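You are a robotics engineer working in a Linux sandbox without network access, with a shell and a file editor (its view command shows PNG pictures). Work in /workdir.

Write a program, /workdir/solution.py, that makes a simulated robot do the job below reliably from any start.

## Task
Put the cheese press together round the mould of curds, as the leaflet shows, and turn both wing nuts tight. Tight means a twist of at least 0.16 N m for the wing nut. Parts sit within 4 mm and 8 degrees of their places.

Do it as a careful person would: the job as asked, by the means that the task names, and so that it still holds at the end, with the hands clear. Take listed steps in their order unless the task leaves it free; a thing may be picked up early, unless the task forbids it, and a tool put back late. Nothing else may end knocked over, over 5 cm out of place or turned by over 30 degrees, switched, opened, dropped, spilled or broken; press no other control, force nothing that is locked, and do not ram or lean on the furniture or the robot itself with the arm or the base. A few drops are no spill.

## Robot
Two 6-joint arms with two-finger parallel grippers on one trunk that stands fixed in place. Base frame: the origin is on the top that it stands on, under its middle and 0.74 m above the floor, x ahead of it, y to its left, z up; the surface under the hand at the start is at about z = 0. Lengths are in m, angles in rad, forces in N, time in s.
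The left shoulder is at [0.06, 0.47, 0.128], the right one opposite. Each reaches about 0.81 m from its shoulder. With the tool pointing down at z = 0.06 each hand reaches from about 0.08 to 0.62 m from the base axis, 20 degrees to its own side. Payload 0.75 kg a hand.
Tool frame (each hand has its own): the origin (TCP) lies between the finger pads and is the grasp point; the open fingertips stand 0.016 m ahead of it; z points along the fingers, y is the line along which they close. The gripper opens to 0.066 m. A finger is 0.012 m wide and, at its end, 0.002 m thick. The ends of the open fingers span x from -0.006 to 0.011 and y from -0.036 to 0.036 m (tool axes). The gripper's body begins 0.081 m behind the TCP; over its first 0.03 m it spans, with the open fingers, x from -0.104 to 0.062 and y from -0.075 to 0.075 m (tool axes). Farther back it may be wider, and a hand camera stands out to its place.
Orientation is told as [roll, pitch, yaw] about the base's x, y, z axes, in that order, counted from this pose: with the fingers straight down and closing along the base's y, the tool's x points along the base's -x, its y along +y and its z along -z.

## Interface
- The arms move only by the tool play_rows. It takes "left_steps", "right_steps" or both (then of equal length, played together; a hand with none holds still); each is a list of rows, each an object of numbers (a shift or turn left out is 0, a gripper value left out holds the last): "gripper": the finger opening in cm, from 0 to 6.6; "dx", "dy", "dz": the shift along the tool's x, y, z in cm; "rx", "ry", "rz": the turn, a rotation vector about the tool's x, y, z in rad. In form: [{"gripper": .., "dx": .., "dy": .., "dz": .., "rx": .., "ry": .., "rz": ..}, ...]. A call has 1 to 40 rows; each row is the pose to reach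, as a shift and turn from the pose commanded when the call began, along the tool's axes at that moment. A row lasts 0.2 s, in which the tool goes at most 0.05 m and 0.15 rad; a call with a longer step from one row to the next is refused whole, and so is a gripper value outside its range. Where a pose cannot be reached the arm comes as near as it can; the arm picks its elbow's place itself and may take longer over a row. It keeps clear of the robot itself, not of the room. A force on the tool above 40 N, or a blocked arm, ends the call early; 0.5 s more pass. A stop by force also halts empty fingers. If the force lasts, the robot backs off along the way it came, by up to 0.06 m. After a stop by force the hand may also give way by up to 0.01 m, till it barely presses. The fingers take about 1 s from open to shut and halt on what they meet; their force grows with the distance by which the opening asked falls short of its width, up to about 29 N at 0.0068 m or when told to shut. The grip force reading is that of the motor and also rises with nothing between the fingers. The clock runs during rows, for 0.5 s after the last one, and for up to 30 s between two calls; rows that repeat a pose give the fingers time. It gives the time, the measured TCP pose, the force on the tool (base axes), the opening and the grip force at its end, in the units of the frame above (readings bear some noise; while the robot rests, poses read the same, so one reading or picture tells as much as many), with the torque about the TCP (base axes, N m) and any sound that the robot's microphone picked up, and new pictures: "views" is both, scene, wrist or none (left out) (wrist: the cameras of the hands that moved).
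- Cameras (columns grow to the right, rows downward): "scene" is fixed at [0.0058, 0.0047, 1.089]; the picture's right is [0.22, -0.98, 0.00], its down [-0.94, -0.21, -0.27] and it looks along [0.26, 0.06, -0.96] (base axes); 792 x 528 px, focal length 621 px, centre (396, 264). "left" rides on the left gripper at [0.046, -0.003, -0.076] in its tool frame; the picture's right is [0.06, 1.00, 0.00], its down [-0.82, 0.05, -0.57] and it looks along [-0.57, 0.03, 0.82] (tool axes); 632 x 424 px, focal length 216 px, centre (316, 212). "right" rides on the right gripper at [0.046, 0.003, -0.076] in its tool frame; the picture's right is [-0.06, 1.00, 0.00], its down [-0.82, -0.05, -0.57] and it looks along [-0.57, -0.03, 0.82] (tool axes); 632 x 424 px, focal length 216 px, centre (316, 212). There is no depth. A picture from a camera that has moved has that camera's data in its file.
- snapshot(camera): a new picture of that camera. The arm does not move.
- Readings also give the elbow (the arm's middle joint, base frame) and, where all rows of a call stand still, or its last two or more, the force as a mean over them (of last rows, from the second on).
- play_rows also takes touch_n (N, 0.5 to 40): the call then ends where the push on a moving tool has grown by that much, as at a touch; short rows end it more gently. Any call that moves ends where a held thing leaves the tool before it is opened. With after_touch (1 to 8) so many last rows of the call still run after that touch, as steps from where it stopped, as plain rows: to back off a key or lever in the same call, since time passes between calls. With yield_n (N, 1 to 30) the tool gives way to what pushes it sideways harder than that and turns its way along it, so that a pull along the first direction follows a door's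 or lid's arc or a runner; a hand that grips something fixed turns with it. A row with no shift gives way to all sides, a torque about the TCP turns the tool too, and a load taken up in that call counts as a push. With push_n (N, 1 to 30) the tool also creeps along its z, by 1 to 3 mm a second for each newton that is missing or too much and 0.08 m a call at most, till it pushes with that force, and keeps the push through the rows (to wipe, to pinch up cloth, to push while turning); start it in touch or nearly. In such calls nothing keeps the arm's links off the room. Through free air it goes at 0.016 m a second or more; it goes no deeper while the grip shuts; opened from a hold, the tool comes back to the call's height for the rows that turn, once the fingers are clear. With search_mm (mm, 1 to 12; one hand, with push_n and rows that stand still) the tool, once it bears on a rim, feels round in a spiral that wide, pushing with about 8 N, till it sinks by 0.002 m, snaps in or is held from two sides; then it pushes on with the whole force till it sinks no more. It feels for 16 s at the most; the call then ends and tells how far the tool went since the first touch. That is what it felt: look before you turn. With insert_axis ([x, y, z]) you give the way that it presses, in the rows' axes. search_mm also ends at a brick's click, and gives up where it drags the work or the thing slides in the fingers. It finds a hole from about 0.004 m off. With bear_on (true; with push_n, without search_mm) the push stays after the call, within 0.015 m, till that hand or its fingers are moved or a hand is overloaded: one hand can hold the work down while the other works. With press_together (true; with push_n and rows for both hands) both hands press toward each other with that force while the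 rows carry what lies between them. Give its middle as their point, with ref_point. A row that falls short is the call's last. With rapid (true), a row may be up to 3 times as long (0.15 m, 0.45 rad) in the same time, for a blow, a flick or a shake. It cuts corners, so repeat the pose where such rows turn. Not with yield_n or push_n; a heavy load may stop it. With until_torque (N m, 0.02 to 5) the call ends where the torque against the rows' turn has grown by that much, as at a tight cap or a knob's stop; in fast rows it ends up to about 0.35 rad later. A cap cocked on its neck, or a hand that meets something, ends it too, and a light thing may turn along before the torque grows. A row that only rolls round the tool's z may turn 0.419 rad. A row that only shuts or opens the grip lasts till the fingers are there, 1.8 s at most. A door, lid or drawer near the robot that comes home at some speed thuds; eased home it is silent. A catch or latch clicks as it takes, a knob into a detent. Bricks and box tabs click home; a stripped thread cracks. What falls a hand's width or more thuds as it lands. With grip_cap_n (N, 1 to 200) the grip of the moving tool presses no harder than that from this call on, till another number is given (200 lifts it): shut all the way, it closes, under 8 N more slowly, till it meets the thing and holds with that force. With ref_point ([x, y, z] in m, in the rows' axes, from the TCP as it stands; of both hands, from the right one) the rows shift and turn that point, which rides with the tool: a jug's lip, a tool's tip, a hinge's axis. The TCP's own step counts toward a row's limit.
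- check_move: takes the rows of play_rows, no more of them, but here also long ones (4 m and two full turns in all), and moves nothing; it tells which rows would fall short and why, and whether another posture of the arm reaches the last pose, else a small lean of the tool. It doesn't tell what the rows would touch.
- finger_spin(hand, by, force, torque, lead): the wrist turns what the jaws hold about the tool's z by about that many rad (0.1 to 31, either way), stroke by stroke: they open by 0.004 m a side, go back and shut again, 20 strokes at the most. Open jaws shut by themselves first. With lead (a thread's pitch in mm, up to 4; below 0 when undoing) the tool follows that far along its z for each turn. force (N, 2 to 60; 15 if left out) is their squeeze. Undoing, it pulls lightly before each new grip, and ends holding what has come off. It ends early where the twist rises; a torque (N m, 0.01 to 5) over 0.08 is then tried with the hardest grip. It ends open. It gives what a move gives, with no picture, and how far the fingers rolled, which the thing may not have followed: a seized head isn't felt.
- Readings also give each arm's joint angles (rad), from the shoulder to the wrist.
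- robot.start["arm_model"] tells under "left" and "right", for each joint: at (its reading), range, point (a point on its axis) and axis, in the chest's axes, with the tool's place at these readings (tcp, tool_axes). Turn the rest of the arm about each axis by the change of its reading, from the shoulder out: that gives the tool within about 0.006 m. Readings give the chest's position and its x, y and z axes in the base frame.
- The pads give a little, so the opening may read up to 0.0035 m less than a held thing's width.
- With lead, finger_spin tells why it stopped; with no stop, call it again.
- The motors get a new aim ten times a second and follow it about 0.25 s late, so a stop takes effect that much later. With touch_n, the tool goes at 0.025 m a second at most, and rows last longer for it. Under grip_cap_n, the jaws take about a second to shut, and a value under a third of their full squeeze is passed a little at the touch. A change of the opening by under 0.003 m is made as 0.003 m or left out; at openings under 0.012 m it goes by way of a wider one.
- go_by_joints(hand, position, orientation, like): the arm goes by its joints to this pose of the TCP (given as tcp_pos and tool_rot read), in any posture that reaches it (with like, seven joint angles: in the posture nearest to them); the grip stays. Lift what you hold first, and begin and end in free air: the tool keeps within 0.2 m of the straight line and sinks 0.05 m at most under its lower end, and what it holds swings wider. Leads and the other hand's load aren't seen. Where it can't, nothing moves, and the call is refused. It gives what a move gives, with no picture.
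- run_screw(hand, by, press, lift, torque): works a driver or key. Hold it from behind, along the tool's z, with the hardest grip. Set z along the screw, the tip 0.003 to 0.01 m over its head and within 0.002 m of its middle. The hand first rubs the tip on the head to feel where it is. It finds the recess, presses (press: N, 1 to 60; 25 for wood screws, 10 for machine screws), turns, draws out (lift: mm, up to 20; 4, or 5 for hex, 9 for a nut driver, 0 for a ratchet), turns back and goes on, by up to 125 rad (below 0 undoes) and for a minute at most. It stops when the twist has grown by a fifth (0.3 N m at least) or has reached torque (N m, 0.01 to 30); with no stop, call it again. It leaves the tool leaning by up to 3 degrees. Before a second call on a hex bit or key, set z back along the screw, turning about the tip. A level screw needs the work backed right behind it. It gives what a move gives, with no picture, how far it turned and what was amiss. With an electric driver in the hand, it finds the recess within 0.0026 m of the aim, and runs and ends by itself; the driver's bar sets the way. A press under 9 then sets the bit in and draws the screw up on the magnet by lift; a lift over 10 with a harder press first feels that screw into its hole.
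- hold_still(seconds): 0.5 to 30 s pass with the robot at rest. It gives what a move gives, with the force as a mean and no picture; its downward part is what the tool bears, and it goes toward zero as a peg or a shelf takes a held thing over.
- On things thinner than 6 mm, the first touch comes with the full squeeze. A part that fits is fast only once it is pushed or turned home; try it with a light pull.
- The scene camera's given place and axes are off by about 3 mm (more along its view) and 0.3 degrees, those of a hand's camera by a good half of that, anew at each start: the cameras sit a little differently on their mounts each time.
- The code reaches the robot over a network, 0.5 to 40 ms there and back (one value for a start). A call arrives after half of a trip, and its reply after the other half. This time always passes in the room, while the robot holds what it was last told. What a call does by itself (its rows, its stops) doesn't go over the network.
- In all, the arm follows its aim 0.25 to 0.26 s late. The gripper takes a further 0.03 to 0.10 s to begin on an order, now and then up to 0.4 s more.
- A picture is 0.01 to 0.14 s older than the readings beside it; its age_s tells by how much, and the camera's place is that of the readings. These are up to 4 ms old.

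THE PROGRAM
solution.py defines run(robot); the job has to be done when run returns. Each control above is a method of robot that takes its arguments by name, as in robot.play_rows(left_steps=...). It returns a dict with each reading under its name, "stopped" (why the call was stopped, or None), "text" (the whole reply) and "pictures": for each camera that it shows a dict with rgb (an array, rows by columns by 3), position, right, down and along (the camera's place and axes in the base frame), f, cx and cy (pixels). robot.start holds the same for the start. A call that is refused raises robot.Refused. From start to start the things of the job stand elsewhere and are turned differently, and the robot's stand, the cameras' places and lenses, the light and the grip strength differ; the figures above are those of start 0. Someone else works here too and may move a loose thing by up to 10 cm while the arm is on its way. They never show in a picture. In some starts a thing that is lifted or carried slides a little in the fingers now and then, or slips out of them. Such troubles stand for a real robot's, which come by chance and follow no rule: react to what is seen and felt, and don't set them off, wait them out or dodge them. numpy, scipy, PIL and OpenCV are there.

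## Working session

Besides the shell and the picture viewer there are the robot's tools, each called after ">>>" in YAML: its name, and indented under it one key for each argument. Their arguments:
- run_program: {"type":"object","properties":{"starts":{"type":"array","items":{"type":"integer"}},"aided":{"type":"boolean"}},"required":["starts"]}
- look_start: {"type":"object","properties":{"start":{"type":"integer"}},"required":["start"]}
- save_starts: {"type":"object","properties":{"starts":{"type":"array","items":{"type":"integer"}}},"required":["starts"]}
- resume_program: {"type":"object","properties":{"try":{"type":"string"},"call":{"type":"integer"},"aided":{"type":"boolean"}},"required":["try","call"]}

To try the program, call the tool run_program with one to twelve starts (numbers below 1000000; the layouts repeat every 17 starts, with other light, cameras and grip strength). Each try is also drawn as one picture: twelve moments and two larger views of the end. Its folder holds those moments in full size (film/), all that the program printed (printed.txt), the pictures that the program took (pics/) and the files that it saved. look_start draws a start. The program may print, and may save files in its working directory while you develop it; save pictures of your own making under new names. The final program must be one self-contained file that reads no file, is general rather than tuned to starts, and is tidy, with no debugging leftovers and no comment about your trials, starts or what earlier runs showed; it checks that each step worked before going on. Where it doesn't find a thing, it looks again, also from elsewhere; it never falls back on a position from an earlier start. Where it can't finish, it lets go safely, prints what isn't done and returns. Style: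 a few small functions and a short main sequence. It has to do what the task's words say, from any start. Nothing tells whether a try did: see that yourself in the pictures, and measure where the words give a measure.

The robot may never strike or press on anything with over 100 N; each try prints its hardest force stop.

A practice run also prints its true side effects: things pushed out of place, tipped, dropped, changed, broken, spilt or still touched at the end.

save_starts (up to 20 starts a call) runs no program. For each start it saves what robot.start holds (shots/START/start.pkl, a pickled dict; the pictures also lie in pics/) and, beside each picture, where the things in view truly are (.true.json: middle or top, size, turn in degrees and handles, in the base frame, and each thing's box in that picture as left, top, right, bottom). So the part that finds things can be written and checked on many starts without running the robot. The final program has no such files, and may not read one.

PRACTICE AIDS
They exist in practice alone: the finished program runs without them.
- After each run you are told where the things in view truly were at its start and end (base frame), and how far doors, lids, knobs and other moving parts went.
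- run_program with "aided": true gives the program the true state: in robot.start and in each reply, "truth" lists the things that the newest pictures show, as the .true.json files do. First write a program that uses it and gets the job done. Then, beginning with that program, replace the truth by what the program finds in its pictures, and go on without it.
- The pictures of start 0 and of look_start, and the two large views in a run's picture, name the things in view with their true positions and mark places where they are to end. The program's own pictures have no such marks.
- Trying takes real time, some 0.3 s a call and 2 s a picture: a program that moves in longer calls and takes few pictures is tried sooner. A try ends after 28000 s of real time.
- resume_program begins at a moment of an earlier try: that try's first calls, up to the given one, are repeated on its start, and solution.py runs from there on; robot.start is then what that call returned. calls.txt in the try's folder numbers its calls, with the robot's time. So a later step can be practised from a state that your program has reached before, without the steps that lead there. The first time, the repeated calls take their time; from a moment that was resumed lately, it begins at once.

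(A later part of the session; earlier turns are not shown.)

```bash
cd /workdir && cat src/a_geo.py src/b_shapes.py
```

```text
"""Puts the cheese press together as its leaflet shows and turns both wing nuts tight.

Every part is modelled as a few convex solids.  The same models serve to find the parts in the
pictures, to calibrate the arms and to plan moves that touch nothing.  Poses are 4 x 4 matrices.
"""
import itertools
from collections import namedtuple

import cv2
import numpy as np
from numpy.linalg import inv, norm
from scipy.ndimage import gaussian_filter1d
from scipy.optimize import least_squares
from scipy.spatial import ConvexHull, KDTree

MM = 0.001
DEG = np.pi / 180
X, Y, Z = np.eye(3)
DOWN = np.diag([-1.0, 1.0, -1.0])


class Setback(Exception):
    """A step did not work out; it may be tried again."""


# ---------------------------------------------------------------- geometry

def turn(vector):
    return cv2.Rodrigues(np.asarray(vector, float))[0]


def turn_vector(R):
    axis = np.array([R[2, 1] - R[1, 2], R[0, 2] - R[2, 0], R[1, 0] - R[0, 1]]) / 2
    angle = np.arctan2(norm(axis), (np.trace(R) - 1) / 2)
    return cv2.Rodrigues(R)[0].ravel() if angle > 3 else axis / np.sinc(angle / np.pi)


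def pose(position=(0, 0, 0), R=None):
    T = np.eye(4)
    T[:3, 3] = position
    if R is not None:
        T[:3, :3] = R
    return T


def upright(position, yaw=0.0):
    return pose(position, turn(Z * yaw))


def moved(T, shift=(0, 0, 0), spin=(0, 0, 0)):
    """T shifted, and turned about its own origin, both along the outer axes."""
    return pose(T[:3, 3] + shift, turn(spin) @ T[:3, :3])


def change(A, B):
    """The shift and the turn that take pose A to pose B."""
    return np.r_[B[:3, 3] - A[:3, 3], turn_vector(B[:3, :3] @ A[:3, :3].T)]


def between(A, B, step=0.03, swing=0.1):
    """Evenly spaced poses after A up to B."""
    d = change(A, B)
    n = int(max(1, np.ceil(norm(d[:3]) / step), np.ceil(norm(d[3:]) / swing)))
    return [moved(A, d[:3] * k / n, d[3:] * k / n) for k in range(1, n + 1)]


def apply(T, points):
    return np.asarray(points) @ T[:3, :3].T + T[:3, 3]


def unit(vector):
    return vector / norm(vector)


def wrap(angle, period=2 * np.pi):
    return (angle + period / 2) % period - period / 2


def bearing(vector):
    return np.arctan2(vector[1], vector[0])


def lean(T):
    """The angle between a pose's z axis and the vertical."""
    return np.arccos(np.clip(T[2, 2], -1, 1))


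def levelled(T, height):
    return upright([T[0, 3], T[1, 3], height], bearing(T[:, 0]))


# ---------------------------------------------------------------- the parts (lengths in mm)

# Colours as log(red / green) and log(blue / green) relative to the table, with their spreads.
COLOURS = {
    "table": (0.0, 0.0, 0.09, 0.08), "wood": (0.42, -0.18, 0.13, 0.16),
    "dark wood": (0.56, -0.05, 0.16, 0.14), "tin": (0.12, 0.22, 0.16, 0.10),
    "blue": (-0.40, 0.70, 0.40, 0.30), "white": (0.27, 0.10, 0.11, 0.13),
    "cream": (0.31, -0.02, 0.10, 0.13), "red": (1.40, 0.08, 0.55, 0.30),
    "brass": (0.36, -0.75, 0.20, 0.42), "steel": (0.20, 0.20, 0.16, 0.12),
}


FACE, HOLE = 1, -1


class Solid:
    """A convex piece of a part.  A flat one, a FACE or a HOLE, shows its outline but hides nothing."""

    def __init__(self, corners, colour=None, flat=0):
        self.corners = np.array(corners, float) * MM
        self.colour, self.flat = colour, flat
        if not flat:
            self.planes = np.unique(ConvexHull(self.corners).equations.round(7), axis=0)


def ring(radius, z, at=(0, 0)):
    a = np.linspace(0, 2 * np.pi, 48 if radius > 20 else 24, endpoint=False)
    return np.c_[at[0] + radius * np.cos(a), at[1] + radius * np.sin(a), z + 0 * a]


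def drum(colour, *levels, at=(0, 0)):
    """A round solid through the given (radius, height) levels."""
    return Solid(np.vstack([ring(r, z, at) for r, z in levels]), colour)


def box(colour, xs, ys, zs, flat=0):
    return Solid(list(itertools.product(xs, ys, zs)), colour, flat)


def mouth(colour, radius, z, at=(0, 0)):
    return Solid(ring(radius, z, at), colour, HOLE)


def face(colour, radius, z):
    return Solid(ring(radius, z), colour, FACE)


def finger(side, back, gap=0.0):
    """The last part of one finger, from its tip to that far behind the tool's origin."""
    corners = [(PAD_X + x * (8.1 - 0.235 * z + 0.0016 * z * z), side * (gap / 2 + y), z)
               for x in (-1, 1) for z in (16, 2, -back) for y in (max(0, 2 - z) / 10, 8.3 - 0.42 * z)]
    return Solid(corners, "black")


def wing(side):
    corners = [(7, 2.4), (11.6, 2.4), (20.1, 14), (18.5, 22), (12.6, 22), (7, 11)]
    return Solid([(side * x, y, z) for x, z in corners for y in (-1.5, 1.5)], "steel")


def skin(shape, spacing):
    """Points spread over a shape's surface."""
    points = []
    for solid in shape:
        for a, b, c in [] if solid.flat else solid.corners[ConvexHull(solid.corners).simplices]:
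            steps = np.linspace(0, 1, int(2 * max(norm(a - b), norm(b - c), norm(c - a)) / spacing) + 2)
            points += [a + u * (b - a) + v * (c - a) for u in steps for v in steps if u + v < 1.001]
    points = np.array(points)
    points = points[np.argsort(-norm(points - points.mean(0), axis=1))]
    return points[np.unique(np.round(points / spacing), axis=0, return_index=True)[1]]


PAD_X = 2.9
FINGERS = {side: [finger(side, 58), box("black", (-26, 32), (0, side * 42), (-80, -52))] for side in (1, -1)}
HAND_SHAPE = [box("black", (-38, 36), (-77, 77), (-105, -75)), box("black", (-38, 30), (-46, 46), (-225, -105)),
              box("black", (-108, -38), (-26, 26), (-138, -93)), box("black", (30, 62), (-13, 13), (-102, -72))]
FINGER_SKIN, HAND_SKIN = skin(FINGERS[1], 0.008), skin(HAND_SHAPE, 0.013)

ROD_X, ROD_TOP = 88 * MM, 199.2 * MM
ROD = [drum(None, (3.75, z0), (3.75, z1)) for z0, z1 in ((31, 75), (75, 120), (120, 160))] + \
      [drum("steel", (3.7, 160), (3.7, 198.5), (3, 199.2)), drum("steel", (8.5, 29.6), (8.5, 31))]
BASE = [box(None, (-111.5, 111.5), (-71.7, 71.7), (4.9, 29.6)), box("wood", (-111.5, 111.5), (-71.7, 71.7), (29.6,), FACE)] + \
       [Solid(solid.corners / MM + X * x, solid.colour) for solid in ROD for x in (-88, 88)] + \
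       [drum("dark wood", (3.45, 29.6), (3.45, 38.1), at=(x, y)) for x in (-47.35, 47.35) for y in (-47.35, 47.35)]
SHAPES = {
    "base": BASE,
    "tray": [drum(None, (61.5, 0), (63, 13)), face("tin", 63, 13), mouth("tin", 59.8, 13)],
    "dish": [drum("blue", (56.2, 0), (56.5, 22)), face("blue", 56.5, 22), mouth("blue", 52.4, 22)],
    "mould": [drum("white", (52, 0), (52, 70)), face("white", 52, 70), mouth("white", 49, 70)],
    "follower": [drum("wood", (47.9, 0), (47.9, 11.8)), face("wood", 47.9, 11.8),
                 drum("wood", (13, 11.8), (13, 29.6)), face("wood", 13, 29.6)],
    "block": [drum("dark wood", (24, 0), (24, 33.7)), face("dark wood", 24, 33.7)],
    "bar": [box("wood", (-108, 108), (-18, 18), (0, 20)), box("wood", (-108, 108), (-18, 18), (20,), FACE),
            box("wood", (-12.7, 12.7), (-4.7, 4.7), (20,), HOLE), mouth("wood", 4.7, 20, (88, 0)), mouth("wood", 4.7, 20, (-88, 0))],
    "gauge": [box("cream", (-12, 12), (-4.1, 4.1), (0, 68))],
    "spring": [drum("red", (9.45, 0), (9.45, 30)), mouth("red", 4.85, 30)],
    "collar": [drum(None, (12.25, 0), (12.25, 7.8)), face("brass", 12.25, 7.8), mouth("brass", 4.65, 7.8)],
    "nut": [drum("steel", (7.7, 0), (7.7, 10.8)), face(None, 7.7, 10.8), mouth(None, 3.7, 10.4), wing(1), wing(-1)],
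}
ROUND = ("tray", "dish", "mould", "follower", "block", "spring", "collar")
HOLDER = [box("dark wood", (-23, 23), (-69, 17), (-2, 11))]
ARM_FOOT = [drum(None, (r, 0), (r, z)) for r, z in ((112, 30), (85, 90), (68, 200))]
CAMERA_POST = [drum(None, (52, 0), (52, 60)), box(None, (-150, 25), (-25, 25), (0, 900))]
LEAFLET = [box(None, (z / 2 - 30, 195), (-212, 212), (0, z)) for z in (60, 110, 160, 210, 268)]
```

```bash
cd /workdir && cat src/c_sight.py src/e_room.py
```

```text
# ---------------------------------------------------------------- pictures

def sample(image, pixels):
    pixels = pixels.astype(np.float32)
    return cv2.remap(image, pixels[..., 0], pixels[..., 1], cv2.INTER_LINEAR, borderMode=cv2.BORDER_REPLICATE)


def camera_pose(picture):
    axes = np.array([picture["right"], picture["down"], picture["along"]], float).T
    return pose(picture["position"], turn(cv2.Rodrigues(axes)[0]))


class Camera:
    """The lens of a picture at pose T, and the things in front of it, posed relative to it."""

    def __init__(self, picture, T, front=()):
        self.T, self.front = T, [(shape, inv(T) @ P) for shape, P in front]
        self.f, self.centre = picture["f"], np.array([picture["cx"], picture["cy"]]) - 0.5
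        self.size = np.array(np.shape(picture["rgb"])[1::-1])

    def project(self, points):
        local = apply(inv(self.T), points)
        depth = local[..., 2]
        return self.centre + self.f * local[..., :2] / np.maximum(depth, 1e-4)[..., None], depth

    def rays(self, pixels):
        """Directions through pixels, scaled to a depth of one."""
        flat = (np.asarray(pixels) - self.centre) / self.f
        return np.concatenate([flat, np.ones_like(flat[..., :1])], -1) @ self.T[:3, :3].T

    def shows(self, pixels, border=4):
        return ((pixels > border) & (pixels < self.size - 1 - border)).all(-1)

    def cast(self, pixels, things):
        """The depth and colour of the first solid that each pixel's ray meets."""
        rays = self.rays(pixels)
        depth, colour = np.full(len(rays), np.inf), np.full(len(rays), "table", object)
        for shape, T in things:
            eye, local = apply(inv(T), self.T[:3, 3]), rays @ T[:3, :3]
            for solid in shape:
                if solid.flat:
                    continue
                slope = local @ solid.planes[:, :3].T + 1e-12
                t = -(solid.planes[:, :3] @ eye + solid.planes[:, 3]) / slope
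                enter, leave = np.where(slope < 0, t, 0).max(1), np.where(slope > 0, t, 9).min(1)
                hit = (enter < leave) & (enter < depth)
                depth[hit], colour[hit] = enter[hit], solid.colour
        return depth, colour


class View(Camera):
    """A picture with its colours taken relative to the table's."""

    def __init__(self, picture, T=None, front=(), table=None):
        super().__init__(picture, camera_pose(picture) if T is None else T, front)
        self.image = np.asarray(picture["rgb"], np.float32)
        smooth = cv2.GaussianBlur(self.image, (0, 0), 0.7)
        red, green, blue = cv2.split(np.log(smooth + 8))
        a, b, self.light = red - green, blue - green, smooth.max(2)
        if table is None:
            greenish = (a < -0.12) & (abs(b + 0.2) < 0.25) & (abs(self.light - 150) < 85)
            table = np.median(a[greenish]), np.median(b[greenish])
        self.table, self.a, self.b = table, a - table[0], b - table[1]
        self.maps = {}

    def likeness(self, colour):
        """For each pixel, from 0 to 1, how well it matches a colour."""
        if colour not in self.maps:
            if colour is None:
                like = 0 * self.light
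            elif colour == "black":
                like = np.clip((70 - self.light) / 25, 0, 1)
            else:
                a, b, wide_a, wide_b = COLOURS[colour]
                like = np.exp(-0.5 * (((self.a - a) / wide_a) ** 2 + ((self.b - b) / wide_b) ** 2) ** 2)
                like *= np.clip((self.light - 18) / 20, 0, 1)
            self.maps[colour] = like.astype(np.float32)
        return self.maps[colour]


class Outline:
    """The visible outline of a shape in a view: points on the shape, pixels, normals, colours."""

    def __init__(self, view, shape, T, others=(), spacing=3.0):
        pieces = [self.trace(view, solid, T, spacing) for solid in shape]
        pieces = [piece for piece in pieces if piece] or [(np.zeros((0, 3)), np.zeros((0, 2)), [], [])]
        points, normals, colours, flats = (np.concatenate(column) for column in zip(*pieces))
        pixels, depth = view.project(apply(T, points))
        seen = view.shows(pixels)
        behind, beyond = view.cast(pixels + normals, [(shape, T)])
        seen &= (behind > depth - 2.5 * MM) & ((beyond != colours) | (behind > depth + 4 * MM) | (flats != 0))
        others = [(hider, view.T @ P) for hider, P in view.front] + list(others)
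        for offset in (-2, 3):
            seen &= view.cast(pixels + offset * normals, others)[0] > depth - 3 * MM
        self.points, self.pixels = points[seen], pixels[seen]
        self.colours = colours[seen]
        self.normals = normals[seen] * np.where(flats[seen] == HOLE, -1, 1)[:, None]

    @staticmethod
    def trace(view, solid, T, spacing):
        pixels, depth = view.project(apply(T, solid.corners))
        if depth.min() < 0.012:
            return None
        order = cv2.convexHull(pixels.astype(np.float32), returnPoints=False).ravel()
        order = np.r_[order, order[0]]
        sides = np.diff(pixels[order], axis=0)
        lengths = norm(sides, axis=1) + 1e-9
        n = int(np.clip(lengths.sum() / spacing, 6, 160))
        at = np.interp((np.arange(n) + 0.5) / n * lengths.sum(), np.r_[0, lengths.cumsum()], np.arange(len(order)))
        k, share = at.astype(int), at % 1
        a, b = order[k], order[k + 1]
        share = (share * depth[a] / (share * depth[a] + (1 - share) * depth[b]))[:, None]
        normals = sides[k][:, ::-1] * [1, -1] / lengths[k, None]
        points = solid.corners[a] * (1 - share) + solid.corners[b] * share
        return points, normals, np.full(n, solid.colour, object), np.full(n, solid.flat)

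    def along(self, view, pixels):
        """How well pixels (one row for each outline point) match that point's colour."""
        like = np.zeros(pixels.shape[:2], np.float32)
        for colour in set(self.colours):
            rows = self.colours == colour
            like[rows] = sample(view.likeness(colour), pixels[rows])
        return like

    def scan(self, view, reach):
        """Steps along each normal, the picture's slope there and, at its peaks, how much each looks like the edge."""
        steps = np.arange(-reach - 2.5, reach + 2.6, 0.5)
        line = self.pixels[:, None] + steps[:, None] * self.normals[:, None]
        side = self.normals[:, None, ::-1] * [1, -1]
        profile = sum(sample(view.image, line + k * side) for k in (-1, 0, 1)) / 3
        slope = norm(gaussian_filter1d(profile, 1.2, axis=1, order=1), axis=2)
        like = self.along(view, line)
        inside, outside = np.roll(like, 4, 1), np.roll(like, -4, 1)
        trust = np.clip(0.2 + 0.2 * inside + inside - outside, 0.02, 1)
        shiny = np.isin(self.colours, [None, "steel"])
        trust[shiny] = 0.4 + 0.3 * trust[shiny] * (self.colours[shiny] == "steel")[:, None]
        trust *= np.clip(slope / 6, 0, 1)
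        peak = (slope >= np.roll(slope, 1, 1)) & (slope > np.roll(slope, -1, 1)) & (abs(steps) <= reach)
        return steps, slope, peak * trust

    def edges(self, view, reach):
        """How far along each normal the picture's edge lies, and how much to trust it."""
        steps, slope, trust = self.scan(view, reach)
        best = (trust * slope ** 0.5 * np.exp(-0.5 * (steps / reach) ** 2)).argmax(1).clip(1, len(steps) - 2)
        rows = np.arange(len(best))
        before, at, after = (slope[rows, best + k] for k in (-1, 0, 1))
        fine = np.clip(0.5 * (before - after) / np.minimum(before - 2 * at + after, -1e-6), -1, 1)
        return steps[best] + fine / 2, trust[rows, best]

    def linearise(self, view, T):
        """How far the outline has shifted along its normals, and how that changes with the shape's and the camera's pose."""
        points = apply(T, self.points)
        pixels, depth = view.project(points)
        flat = (pixels - view.centre) / view.f
        pull = np.c_[self.normals, -(self.normals * flat).sum(1)] * (view.f / depth)[:, None] @ view.T[:3, :3].T
        slopes = np.c_[pull, np.cross(points - T[:3, 3], pull), -pull, np.cross(pull, points - view.T[:3, 3])]
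        return ((pixels - self.pixels) * self.normals).sum(1), slopes


class Fit:
    """A shape at a pose that may be off by spread (three shifts, three turns).

    Once refined, count is how many points of its outline were in view, support the share of them
    that lay on edges, weakest that share among the points that fix it in its weakest level direction,
    and information what the pictures alone say about the pose.
    """

    def __init__(self, shape, T, spread):
        self.shape, self.T, self.spread = shape, T, spread
        self.count, self.support, self.weakest, self.information = 0, 0.0, 0.0, np.zeros((6, 6))


def refine(views, fits, others=(), reaches=(2.5, 2, 1.5), shake=(1e-6,) * 6):
    """Moves the fits, and the cameras within shake, till all outlines lie on the pictures' edges."""
    items = [*fits, *views]
    guesses = [item.T for item in items]
    prior = np.diag(1 / np.concatenate([fit.spread for fit in fits] + [shake] * len(views)) ** 2)
    slot = dict(zip(items, np.arange(len(prior)).reshape(-1, 6)))
    for reach in reaches:
        outlines = [(fit, view, Outline(view, fit.shape, fit.T, [*others, *((f.shape, f.T) for f in fits if f is not fit)]))
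                    for fit in fits for view in views]
        outlines = [(fit, view, line, *line.edges(view, reach)) for fit, view, line in outlines if len(line.points) > 3]
        for _ in range(4):
            information, pull, hits = 0 * prior, np.zeros(len(prior)), {fit: [] for fit in fits}
            for fit, view, line, offsets, trust in outlines:
                shift, slopes = line.linearise(view, fit.T)
                miss, both = offsets - shift, np.r_[slot[fit], slot[view]]
                weight = trust / (1 + (miss / max(0.5, reach / 4)) ** 2) / 0.4 ** 2
                # A whole outline may show a little too wide or too narrow; that tells nothing of its distance.
                weighted = (slopes - weight @ slopes / (weight.sum() + 1 / 0.4 ** 2)) * weight[:, None]
                information[np.ix_(both, both)] += weighted.T @ slopes
                pull[both] += weighted.T @ miss
                hits[fit].append(np.c_[(abs(miss) < 1) * np.clip(trust / 0.35, 0, 1), slopes[:, :2]])
            pull += prior @ np.concatenate([change(item.T, guess) for item, guess in zip(items, guesses)])
            for item, step in zip(items, np.linalg.solve(information + prior, pull).reshape(-1, 6)):
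                item.T = moved(item.T, step[:3], step[3:])
    for fit in fits:
        hit, level = np.split(np.vstack(hits[fit] or [np.zeros((0, 3))]), [1], axis=1)
        level = abs(level / (norm(level, axis=1, keepdims=True) + 1e-9) @ ring(1, 0)[:12, :2].T) ** 4
        fit.count, fit.support = len(hit), hit.sum() / max(len(hit), 6)
        fit.weakest = ((hit * level).sum(0) / np.maximum(level.sum(0), 1)).min()
        fit.information = information[np.ix_(slot[fit], slot[fit])]
    return fits[0]


def best_shift(view, shape, T, reach, others=()):
    """The shift in the picture, up to reach pixels, that lays the outline best on its colours."""
    outline = Outline(view, shape, T, others, spacing=5)
    if len(outline.points) < 6:
        return np.zeros(2)
    steps = np.linspace(-reach, reach, 2 * min(int(reach), 22) + 1)
    shifts = np.array(list(itertools.product(steps, steps)))
    band = 1.5 + steps[1] - steps[0]
    inside, outside = (outline.along(view, (outline.pixels + k * outline.normals)[:, None] + shifts)
                       for k in (-band, band))
    return shifts[((inside - outside).mean(0) - 0.03 * (norm(shifts, axis=1) / reach) ** 2).argmax()]


def search(views, fit, others=(), reach=9):
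    """Moves a fit to where, among many poses within its spread, most of its outline meets edges."""
    lines = [(view, Outline(view, fit.shape, fit.T, others)) for view in views]
    lines = [(view, line) for view, line in lines if len(line.points) > 3]
    if not lines:
        return
    peaks = np.vstack([line.scan(view, reach)[2] for view, line in lines]) ** 0.5
    slopes = np.vstack([line.linearise(view, fit.T)[1][:, :6] for view, line in lines]) * fit.spread
    steps, rows = np.arange(peaks.shape[1]), np.arange(len(peaks))
    random, best = np.random.default_rng(0), np.zeros((1, 6))
    for blur in (4, 2.8, 2, 1.6, 1.3, 1, 0.8, 0.7, 0.6):
        worth = (peaks[:, None] * np.exp(-0.5 * ((steps[:, None] - steps) / 2 / min(blur, 1.6)) ** 2).astype(np.float32)).max(2)
        scatter = np.linalg.cholesky(inv(np.eye(6) + 3 * slopes.T @ slopes / len(rows) / blur ** 2))
        tried = np.vstack([best, best[random.integers(len(best), size=1200)] + random.normal(size=(1200, 6)) @ scatter.T])
        at = np.clip(np.rint(2 * tried @ slopes.T + steps.mean()), 0, steps[-1]).astype(int)
        best = tried[np.argsort(0.002 * (tried ** 2).sum(1) - worth[rows, at].mean(1))[:int(40 * blur)]]
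    fit.T = moved(fit.T, *np.split(best[0] * fit.spread, 2))


def locate(view, shape, T, spread, reach, others=(), slide=False):
    """Fits a shape whose place in the picture may be off by up to reach pixels; with slide it keeps its height."""
    while reach > 8:
        pixel, depth = view.project(T[:3, 3])
        eye, ray = view.T[:3, 3], view.rays(pixel + best_shift(view, shape, T, reach, others))
        T = pose(eye + ray * ((T[2, 3] - eye[2]) / ray[2] if slide else depth), T[:3, :3])
        reach /= 4
    fit = Fit(shape, T, spread)
    search([view], fit, others)
    return refine([view], [fit], others)


# ---------------------------------------------------------------- the table and what stands on it

class Part:
    """One part of the press.  Once it is fitted, seat is its pose on the base."""

    def __init__(self, kind, T):
        self.kind, self.T, self.seat, self.checked = kind, T, None, False
        self.shape = SHAPES[kind]
        self.skin = skin(self.shape, 0.012)
        self.size = np.ptp(self.skin, axis=0).max()


def outlines(shape, T):
    """Each solid as an upright prism with a rounded rectangle under it: place, turn, half sides, radius, top."""
    for solid in shape:
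        if not solid.flat:
            corners = apply(T, solid.corners).astype(np.float32)
            (x, y), (a, b), angle = cv2.minAreaRect(corners[:, :2].copy())
            centre, radius = cv2.minEnclosingCircle(corners[:, :2].copy())
            round_one = np.pi * radius ** 2 < a * b
            yield (*((*centre, 0, 0, 0, radius) if round_one else (x, y, angle * DEG, a / 2, b / 2, 0)), corners[:, 2].max())


class Obstacles:
    """Things to keep clear of, among them the table and an arm that stands still."""

    def __init__(self, things, table=True, arm=None):
        self.table, self.arm = table, arm and KDTree(arm.body(arm.hand, arm.gap))
        self.prisms = np.array([prism for shape, T in things for prism in outlines(shape, T)], np.float32)

    def distance(self, points):
        low, high = points.min(0), points.max(0)
        x, y, _, a, b, radius, top = self.prisms.T
        span = np.hypot(a, b) + radius + 0.04
        near = (x + span > low[0]) & (x - span < high[0]) & (y + span > low[1]) & (y - span < high[1]) & (top + 0.04 > low[2])
        x, y, angle, a, b, radius, top = self.prisms[near].T
        px, py, pz = points.astype(np.float32).T[..., None]
        cos, sin = np.cos(angle), np.sin(angle)
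        u, v = abs((px - x) * cos + (py - y) * sin) - a, abs((py - y) * cos - (px - x) * sin) - b
        aside = np.hypot(u.clip(0), v.clip(0)) - radius
        to_arm = self.arm.query(points[::4], distance_upper_bound=0.08)[0].min() - 0.035 if self.arm else 1
        return min(np.maximum(aside, pz - top).min(initial=0.04), to_arm, low[2] if self.table else 1)


class Room:
    """The arms, the parts and the fixed things, and ways for the arms between them."""

    def __init__(self, robot):
        self.robot, self.arms = robot, [Arm(robot, side) for side in ("left", "right")]
        self.arms[1].other, self.arms[0].other = self.arms
        self.parts, self.base, self.scene_error, self.failed = [], None, np.eye(4), []
        self.fixed = [(CAMERA_POST, np.eye(4))] + [(ARM_FOOT, pose([*arm.shoulder[:2], 0])) for arm in self.arms]
        self.random = np.random.default_rng(0)

    def things(self, *skip):
        """The parts as shapes and poses, a held one where it is now."""
        for arm in self.arms:
            if arm.held:
                arm.held.T = arm.hand @ arm.grasp
        return [(part.shape, part.T) for part in self.parts if part not in skip]

    def obstacles(self, arm):
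        return Obstacles(self.fixed + self.things(arm.held), arm=arm.other)

    def fitted(self):
        return [part for part in self.parts if part.seat is not None]

    def loose(self, kind):
        return [part for part in self.parts if part.kind == kind and part.seat is None]

    def move_base(self, T):
        for part in self.fitted():
            part.T = T @ part.seat

    def route(self, arm, A, B, gap, tries=150):
        """Poses from A to B that keep the arm and its load clear of everything, or None."""
        obstacles = self.obstacles(arm)
        ends = [(T, 0.7 * obstacles.distance(arm.body(T, gap)) - 2 * MM) for T in (A, B)]

        def clear(T):
            needed = min(margin, *(room + 0.2 * norm(T[:3, 3] - end[:3, 3]) for end, room in ends))
            return obstacles.distance(arm.body(T, gap)) >= needed

        for margin, count in ((0.025, 20), (0.015, tries)):
            for stops in itertools.islice(self.detours(arm, arm.stance(A), arm.stance(B)), count):
                legs = [arm.sweep(P, Q) for P, Q in zip([A] + stops, stops + [B])]
                poses = [T for leg in legs for T in leg + leg[-1:]]
                if (all(map(clear, poses[::-3])) and all(map(arm.reaches, poses)) and all(map(clear, poses))
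                        and abs(np.diff([arm.solve(T) for T in [A] + poses], axis=0)).max() < 0.4):
                    return poses
        return None

    def detours(self, arm, a, b):
        """Stops to try on the way between two stances: none, then ever higher ones, then any."""
        def raised(stance, height, scatter):
            stance = stance + scatter * self.random.normal(size=6) * [0.2, 0.07, 0, 0.7, 0, 0 if arm.held else 0.3]
            stance[1:3] = max(stance[1], 0.2), max(stance[2], height)
            while stance[1] > 0.3 and not arm.reaches(arm.posed(stance)):
                stance[1] -= 0.02
            return arm.posed(stance)

        yield []
        for height in np.arange(0.08, 0.36, 0.04):
            yield [raised(a, height, 0), raised(b, height, 0)]
        while True:
            height = self.random.uniform(0.1, 0.34)
            yield [raised(stance, height, self.random.integers(2)) for stance in (a, a, b, b)][self.random.integers(2):]

    def travel(self, arm, T, gap=None):
        poses = self.route(arm, arm.hand, T, max(arm.gap, gap or 0), 400)
        if poses is None:
            raise Setback("there is no clear way for the %s arm" % arm.side)
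        arm.follow(poses, gap)

    def travel_to_any(self, arm, options):
        """Takes an empty hand to the first of these poses that has a clear way; tells whether there was one."""
        for T in options:
            poses = self.route(arm, arm.hand, T, OPEN, 40)
            if poses:
                arm.follow(poses, OPEN)
                return True
        return False

    def park(self, arm):
        if norm(arm.hand[:3, 3] - arm.posed(PARKED)[:3, 3]) > 0.03:
            self.travel(arm, arm.posed(PARKED), OPEN)
```

```bash
cd /workdir && cat src/d_arm.py src/f_calibrate.py
```

```text
# ---------------------------------------------------------------- the arms

UPPER_ARM, FOREARM, HAND = np.array([0.0596, 0.3]), 0.3, 0.1997
JOINT_RANGE = np.array([[-3.0, -1.75, 0.5, -2.6, 0.2, -3.0], [3.0, 1.19, 3.0, 2.6, 2.12, 3.0]])
BIG_JOINTS = np.array([1, 1, 1, 0, 0, 0])
OPEN = 0.066
PARKED = (0, 0.22, 0.28, 0, 0, 0)
# What calibration finds for an arm, and how far each is expected to lie from its usual value:
# joint offsets, sag of three joints, shift and tilt of the arm's foot, shift and turn of the camera.
USUAL = np.zeros(20)
UNUSUAL = np.r_[0.025, 0.01, 0.01, 0.05, 0.025, 0.05, [0.001] * 3, [2.5 * MM] * 3, [0.005] * 2, [0.8 * MM] * 3, [0.003] * 3]


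def read_turn(angles):
    roll, pitch, yaw = angles
    return turn(Z * yaw) @ turn(Y * pitch) @ turn(X * roll) @ DOWN


def turn_angles(R):
    R = R @ DOWN
    return [float(a) for a in (np.arctan2(R[2, 1], R[2, 2]), -np.arcsin(R[2, 0]), np.arctan2(R[1, 0], R[0, 0]))]


class Arm:
    """One arm: its kinematics as calibrated, its camera, and moves that allow for joint friction."""

    def __init__(self, robot, side):
        self.robot, self.side = robot, side
        self.sign = 1 if side == "left" else -1
        self.senses = np.array([-self.sign, 1, 1, -self.sign, 1, -self.sign])
        start = robot.start
        self.shoulder = np.array(start["arm_model"][side]["point"][1]) + Z * start["chest position"][2]
        self.lens = start["pictures"][side]
        self.table = View(self.lens).table
        self.other, self.held, self.grasp, self.origin = None, None, None, None
        self.edges = np.zeros((2, 6))
        self.take(start)
        self.aim = self.q.copy()
        self.camera = inv(self.forward(self.q)) @ camera_pose(self.lens)
        self.tune(USUAL)

    def tune(self, values):
        self.offset, self.sag, shift, tilt, camera = np.split(values, [6, 9, 12, 14])
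        self.foot = pose(self.shoulder + shift, turn([*tilt, 0])) @ pose(-self.shoulder)
        self.mount = moved(self.camera, camera[:3], camera[3:])

    # kinematics

    def forward(self, q):
        R = turn(Z * q[0])
        elbow = self.shoulder + R @ turn(Y * q[1]) @ [UPPER_ARM[0], 0, UPPER_ARM[1]]
        R = R @ turn(Y * (q[1] + q[2]))
        wrist = elbow + FOREARM * R[:, 2]
        R = R @ turn(Z * q[3]) @ turn(Y * q[4]) @ turn(Z * q[5])
        return pose(wrist + HAND * R[:, 2], R)

    def slopes(self, q):
        T = self.forward(q)
        return np.array([change(T, self.forward(q + step)) for step in 1e-5 * np.eye(6)]).T / 1e-5

    def inverse(self, T):
        """The elbow-up joint angles for a pose; beyond its reach the elbow comes out straight."""
        wrist = T[:3, 3] - HAND * T[:3, 2] - self.shoulder
        upper, kink = norm(UPPER_ARM), np.arctan2(*UPPER_ARM)
        bend = np.arccos(np.clip((wrist @ wrist - upper ** 2 - FOREARM ** 2) / (2 * upper * FOREARM), -1, 1))
        rise = np.arctan2(norm(wrist[:2]), wrist[2]) - np.arctan2(FOREARM * np.sin(bend), upper + FOREARM * np.cos(bend))
        R = turn(-Y * (rise + bend)) @ turn(-Z * bearing(wrist)) @ T[:3, :3]
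        return np.array([bearing(wrist), rise - kink, bend + kink, np.arctan2(R[1, 2], R[0, 2]),
                         np.arccos(np.clip(R[2, 2], -1, 1)), np.arctan2(R[2, 1], -R[2, 0])])

    def weights(self, q):
        """The torque that weight puts on the shoulder, the elbow and the wrist."""
        upper = UPPER_ARM @ [np.cos(q[1]), np.sin(q[1])]
        fore, hand = FOREARM * np.sin(q[1] + q[2]), HAND * np.sin(q[1] + q[2] + q[4])
        return 9.81 * np.cumsum([0.34 * hand, 1.32 * fore, 2.1 * upper])[::-1]

    def error(self, q):
        """How far the true joint angles lie from the readings: fixed offsets and sag under weight."""
        return self.offset + np.insert(self.sag * self.weights(q), [0, 2, 3], 0)

    def trail(self, q):
        """How far each joint comes to rest from its aim on average, and how far friction adds to that."""
        shoulder, elbow, wrist = self.weights(q)
        return (np.array([0, 2.7 * shoulder, 2.1 * elbow, 0, 4 * wrist, 0]) * 1e-3,
                np.array([5, 1.5 + 1.6 * abs(shoulder), 2 + 1.8 * abs(elbow), 1.5, 1.5, 2.5]) * 1e-3)

    def solve(self, T):
        """The readings at which the hand truly has pose T."""
        true = self.inverse(inv(self.foot) @ T)
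        return true - self.error(true - self.error(true))

    def strain(self, T):
        """How awkward a pose is for this arm: small where it is easy, infinite where it is out of reach."""
        q = self.solve(T)
        room = np.minimum(q - JOINT_RANGE[0], JOINT_RANGE[1] - q)
        return np.inf if room.min() < 0 else float((0.12 / (room + 0.1)).sum() + 0.03 * q[5] ** 2)

    def reaches(self, T):
        return self.strain(T) < np.inf

    def body(self, T, gap):
        """Points on the forearm, the hand and what it holds."""
        finger = FINGER_SKIN + Y * gap / 2
        points = [HAND_SKIN, finger, finger * [1, -1, 1]]
        if self.held:
            points.append(apply(self.grasp, self.held.skin))
        q, wrist = self.inverse(T), T[:3, 3] - HAND * T[:3, 2]
        back = turn(Z * q[0]) @ turn(Y * (q[1] + q[2])) @ -Z
        return np.vstack([apply(T, np.vstack(points)), wrist - 0.045 * Z + np.outer(np.arange(0, FOREARM, 0.02), back)])

    def hand_at(self, q):
        return self.foot @ self.forward(q + self.error(q))

    @property
    def hand(self):
        return self.hand_at(self.q)

    def stance(self, T):
        """A hand pose as bearing, distance and height from the arm's foot, heading, bank and tilt."""
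        out = T[:3, 3] - self.shoulder
        R = turn(-Z * bearing(out)) @ T[:3, :3] @ DOWN
        return np.array([bearing(out), norm(out[:2]), T[2, 3], np.arctan2(-R[0, 1], R[1, 1]),
                         np.arcsin(np.clip(R[2, 1], -1, 1)), np.arctan2(R[2, 0], R[2, 2])])

    def posed(self, stance):
        towards, distance, height, heading, bank, tilt = stance
        position = [*self.shoulder[:2] + distance * turn(Z * towards)[:2, 0], height]
        return pose(position, turn(Z * (towards + heading)) @ turn(X * bank) @ turn(-Y * tilt) @ DOWN)

    def sweep(self, A, B):
        """The poses after A up to B, along an arc round the arm's foot."""
        a, b = self.stance(A), self.stance(B)
        n = int(np.ceil(max(norm((b - a)[:3] * [max(a[1], b[1]), 1, 1]) / 0.03, abs(b - a)[[0, 3, 4, 5]].sum() / 0.11, 1)))
        return [self.posed(a + (b - a) * k / n) for k in range(1, n + 1)]

    # readings and pictures

    def take(self, reply):
        """Takes in the readings; the joint angles are sharpened by the pose, which has other noise."""
        side = self.side
        T = pose(reply[side + "_tcp_pos"], read_turn(reply[side + "_tool_rot"]))
        self.joints = list(reply[side + "_joint angles"])
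        q = np.delete(self.joints, 2) * self.senses
        weight = 1 / np.repeat([0.15 * MM, 1.2e-3, 0.5e-3], [3, 3, 6])
        slopes = np.vstack([self.slopes(q), np.eye(6)]) * weight[:, None]
        self.q = q + np.linalg.lstsq(slopes, np.r_[change(self.forward(q), T), [0] * 6] * weight)[0]
        self.gap = reply[side + "_finger_gap"]
        self.force, self.torque = np.array(reply[side + "_ft_force"]), np.array(reply[side + "_torque"])

    def fingers(self, hand):
        return [(shape, hand @ pose(Y * side * self.gap / 2)) for side, shape in FINGERS.items()]

    def picture(self):
        return self.robot.snapshot(camera=self.side)["pictures"][self.side]

    def hiders(self, hand):
        """What of the robot stands in the camera's way: these fingers and the other hand."""
        return [*self.fingers(hand), *self.other.fingers(self.other.hand), (HAND_SHAPE, self.other.hand)]

    def look(self):
        return View(self.picture(), self.hand @ self.mount, self.hiders(self.hand), self.table)

    # calibration

    def find_mount(self, pictures):
        """Corrects the camera's place on the hand by where the open fingertips show."""
        tips = [finger(side, 11, OPEN / MM) for side in (1, -1)]
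        spread = [3 * MM] * 3 + [0.2 * DEG] * 3
        fits = [refine([View(p, self.camera, table=self.table)], [Fit(tips, np.eye(4), spread)], reaches=(12, 8, 4, 2.5, 2))
                for p in pictures]
        shift = np.median([change(np.eye(4), fit.T) for fit in fits], axis=0)
        self.camera = inv(moved(np.eye(4), shift[:3], shift[3:])) @ self.camera
        self.tune(USUAL)

    # moves

    def reset(self, T):
        """Goes to T through free air by the joints, which makes the robot's aim known."""
        aim = self.solve(T)
        goal = self.forward(aim)
        self.take(self.robot.go_by_joints(hand=self.side, position=goal[:3, 3].tolist(),
                                          orientation=turn_angles(goal[:3, :3]), like=self.joints))
        self.aim = aim

    def play(self, aims, gap=None, **options):
        """Plays rows through the given joint aims."""
        for first in range(0, len(aims), 40):
            back, rows = inv(self.forward(self.aim)), []
            for aim in aims[first:first + 40]:
                step = back @ self.forward(aim)
                values = np.r_[step[:3, 3] * 100, turn_vector(step[:3, :3])].tolist()
                rows.append(dict(zip(("dx", "dy", "dz", "rx", "ry", "rz"), values)))
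                if gap is not None:
                    rows[-1]["gripper"] = float(gap * 100)
            reply = self.robot.play_rows(**{self.side + "_steps": rows}, **options)
            self.take(reply)
            self.aim = aim
            if reply["stopped"]:
                self.aim = self.q.copy()
                raise Setback("the %s arm was %s" % (self.side, reply["stopped"]))

    def follow(self, poses, gap=None):
        """Moves the hand through true poses, aiming each joint ahead by as much as it trails."""
        last, aims = self.q, []
        sag, friction = self.trail(last)
        lag = np.clip((self.aim + sag - last) / friction, -1, 1)
        for T in poses:
            q = self.solve(T)
            sag, friction = self.trail(q)
            lag = np.clip(lag + (q - last) / 0.003, -1, 1)
            aims.append(q - sag + lag * friction)
            last = q
        self.play(aims, gap)
        self.edges = np.zeros((2, 6))

    def go(self, T, step=0.02):
        self.follow(between(self.hand, T, step))

    def nudge(self, shift):
        """Moves the aim on from where it is, whatever the hand has made of it."""
        T = self.forward(self.aim)
        self.play([self.inverse(P) for P in between(T, moved(T, shift))])

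    def steer(self, T):
        """One small step to pose T.  Each big joint that is off is aimed past its friction; what the
        joints then fall short by goes into edges, one row for each way of turning."""
        goal, before = self.solve(T), self.q
        sag, friction = self.trail(goal)
        way = np.sign(goal - before) * (abs(goal - before) > 0.8e-3) * BIG_JOINTS
        share = np.array([1 + way, 1 - way]) / 2
        self.play([goal - sag + way * friction + (share * self.edges).sum(0)])
        short = (goal - self.q) * np.where(BIG_JOINTS, 0.6 * abs(way), 0.35)
        stuck = abs(way) * ((self.q - before) * way < 0.5e-3) > 0
        short[stuck] = (way * np.maximum(abs(short), 1.5e-3))[stuck]
        self.edges = np.clip(self.edges + np.ceil(share) * short, -0.014, 0.014)

    def miss(self, T):
        """How far the held part, or else the hand, lies from where it would be with the hand at T."""
        point = self.grasp[:3, 3] if self.held else np.zeros(3)
        return apply(T, point) - apply(self.hand, point)

    def settle(self, T, within, tries=10):
        """Steers the hand till it is that near to pose T (twice that in height)."""
        for _ in range(tries):
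            if norm(self.miss(T) * [1, 1, 0.5]) < within and norm(change(self.hand, T)[3:]) < 0.4 * DEG + 5 * within:
                break
            self.steer(T)
        say("   settle", _, self.miss(T) * 1e3, level=2)

    def sink(self, T, step):
        """Lowers the hand straight to pose T, unless it comes to bear on something; tells the height left."""
        left = lowest = -self.miss(T)[2]
        pressed, edges, free = 0, self.edges, None
        while left > 0.6 * MM and pressed < 5 * MM:
            self.steer(moved(T, Z * max(left - step, -0.5 * MM)))
            left, pressed = -self.miss(T)[2], pressed + 0.6 * step
            say("   sink", self.miss(T) * 1e3, "pressed %.1f" % (pressed * 1e3), self.force, level=2)
            if left < lowest - 0.4 * step:
                lowest, pressed, edges = left, 0, self.edges
            if free is None or not pressed:
                free = self.force[2]
            elif self.force[2] > free + 7:
                break
        self.edges = edges
        return left

    def set_gap(self, gap):
        self.play([self.aim], gap)
        self.play([self.aim] * 2)

    def relax(self):
        """Takes off what the arm presses or pulls with."""
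        self.play([self.q - self.trail(self.q)[0] + self.edges.mean(0)])


# ---------------------------------------------------------------- calibration

class Calibration:
    """Finds how both arms differ from their readings, and where the base stands, from views of it."""

    def __init__(self, arms, base):
        self.arms, self.first, self.views = arms, base, []
        self.spread = np.r_[6 * MM, 6 * MM, 1 * DEG, UNUSUAL, UNUSUAL]
        self.values = np.zeros(len(self.spread))

    def add(self, arm, view, fit):
        floor = np.diag(np.repeat([0.25 * MM, 0.12 * DEG], 3) ** 2)
        weight = np.linalg.cholesky(inv(inv(fit.information + np.eye(6)) + floor)).T
        self.views.append((arm, arm.q, view.T, fit.T, weight))
        fitted = least_squares(self.misses, self.values, max_nfev=8)
        self.values = fitted.x
        return self.adopt(self.values)

    def adopt(self, values):
        base, *tunings = np.split(values * self.spread, [3, 3 + len(USUAL)])
        for arm, tuning in zip(self.arms, tunings):
            arm.tune(USUAL + tuning)
        return moved(self.first, [*base[:2], 0], Z * base[2])

    def misses(self, values):
        base, misses = self.adopt(values), [values]
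        for arm, q, camera, seen, weight in self.views:
            miss = weight @ change(seen, camera @ inv(arm.hand_at(q) @ arm.mount) @ base)
            misses.append(miss / (1 + miss @ miss / 60) ** 0.25)
        return np.concatenate(misses)


def base_views(room, arm):
    """Endless, widely differing hand poses from which the arm's camera sees the whole base."""
    obstacles, middle = room.obstacles(arm), room.base.T[:3, 3]
        for _ in range(3000):
            stance = arm.stance(pose(middle + room.random.uniform([-0.22, -0.05, 0.2], [0.1, 0.27, 0.3]) * [1, arm.sign, 1]))
            stance[3:] = (0, 1.3, 0, -1.3)[n % 4] + room.random.uniform(-0.6, 0.6), *room.random.uniform([-0.3, -0.1], [0.3, 0.8])
            T = arm.posed(stance)
            x, y, depth = apply(inv(T @ arm.mount), middle + 0.05 * Z)
            if (abs(x) < 0.5 * depth and -0.65 * depth < y < -0.15 * depth and arm.strain(T) < 1.6
                    and obstacles.distance(arm.body(T, OPEN)) >= 0.039):
                yield T
                break


def calibrate(room):
    """Learns both arms' errors by looking at the base from all round."""
    calibration = Calibration(room.arms, room.base.T)
    for arm in room.arms:
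        good = 0
        for T in itertools.islice(base_views(room, arm), 24):
            room.travel(arm, T)
            view, spread, others = arm.look(), [0.02] * 3 + [0.1] * 3, room.things(room.base)
            fit = locate(view, BASE, room.base.T, spread, 40 if good < 3 else 12, others)
            fit = locate(view, BASE, fit.T, spread, 0, others)
            if fit.support > 0.62 and fit.count > 120:
                room.move_base(calibration.add(arm, view, fit))
                good += 1
            if good == 10:
                break
        if good < 5:
            raise Setback("the %s arm could not be calibrated" % arm.side)
        room.park(arm)
```

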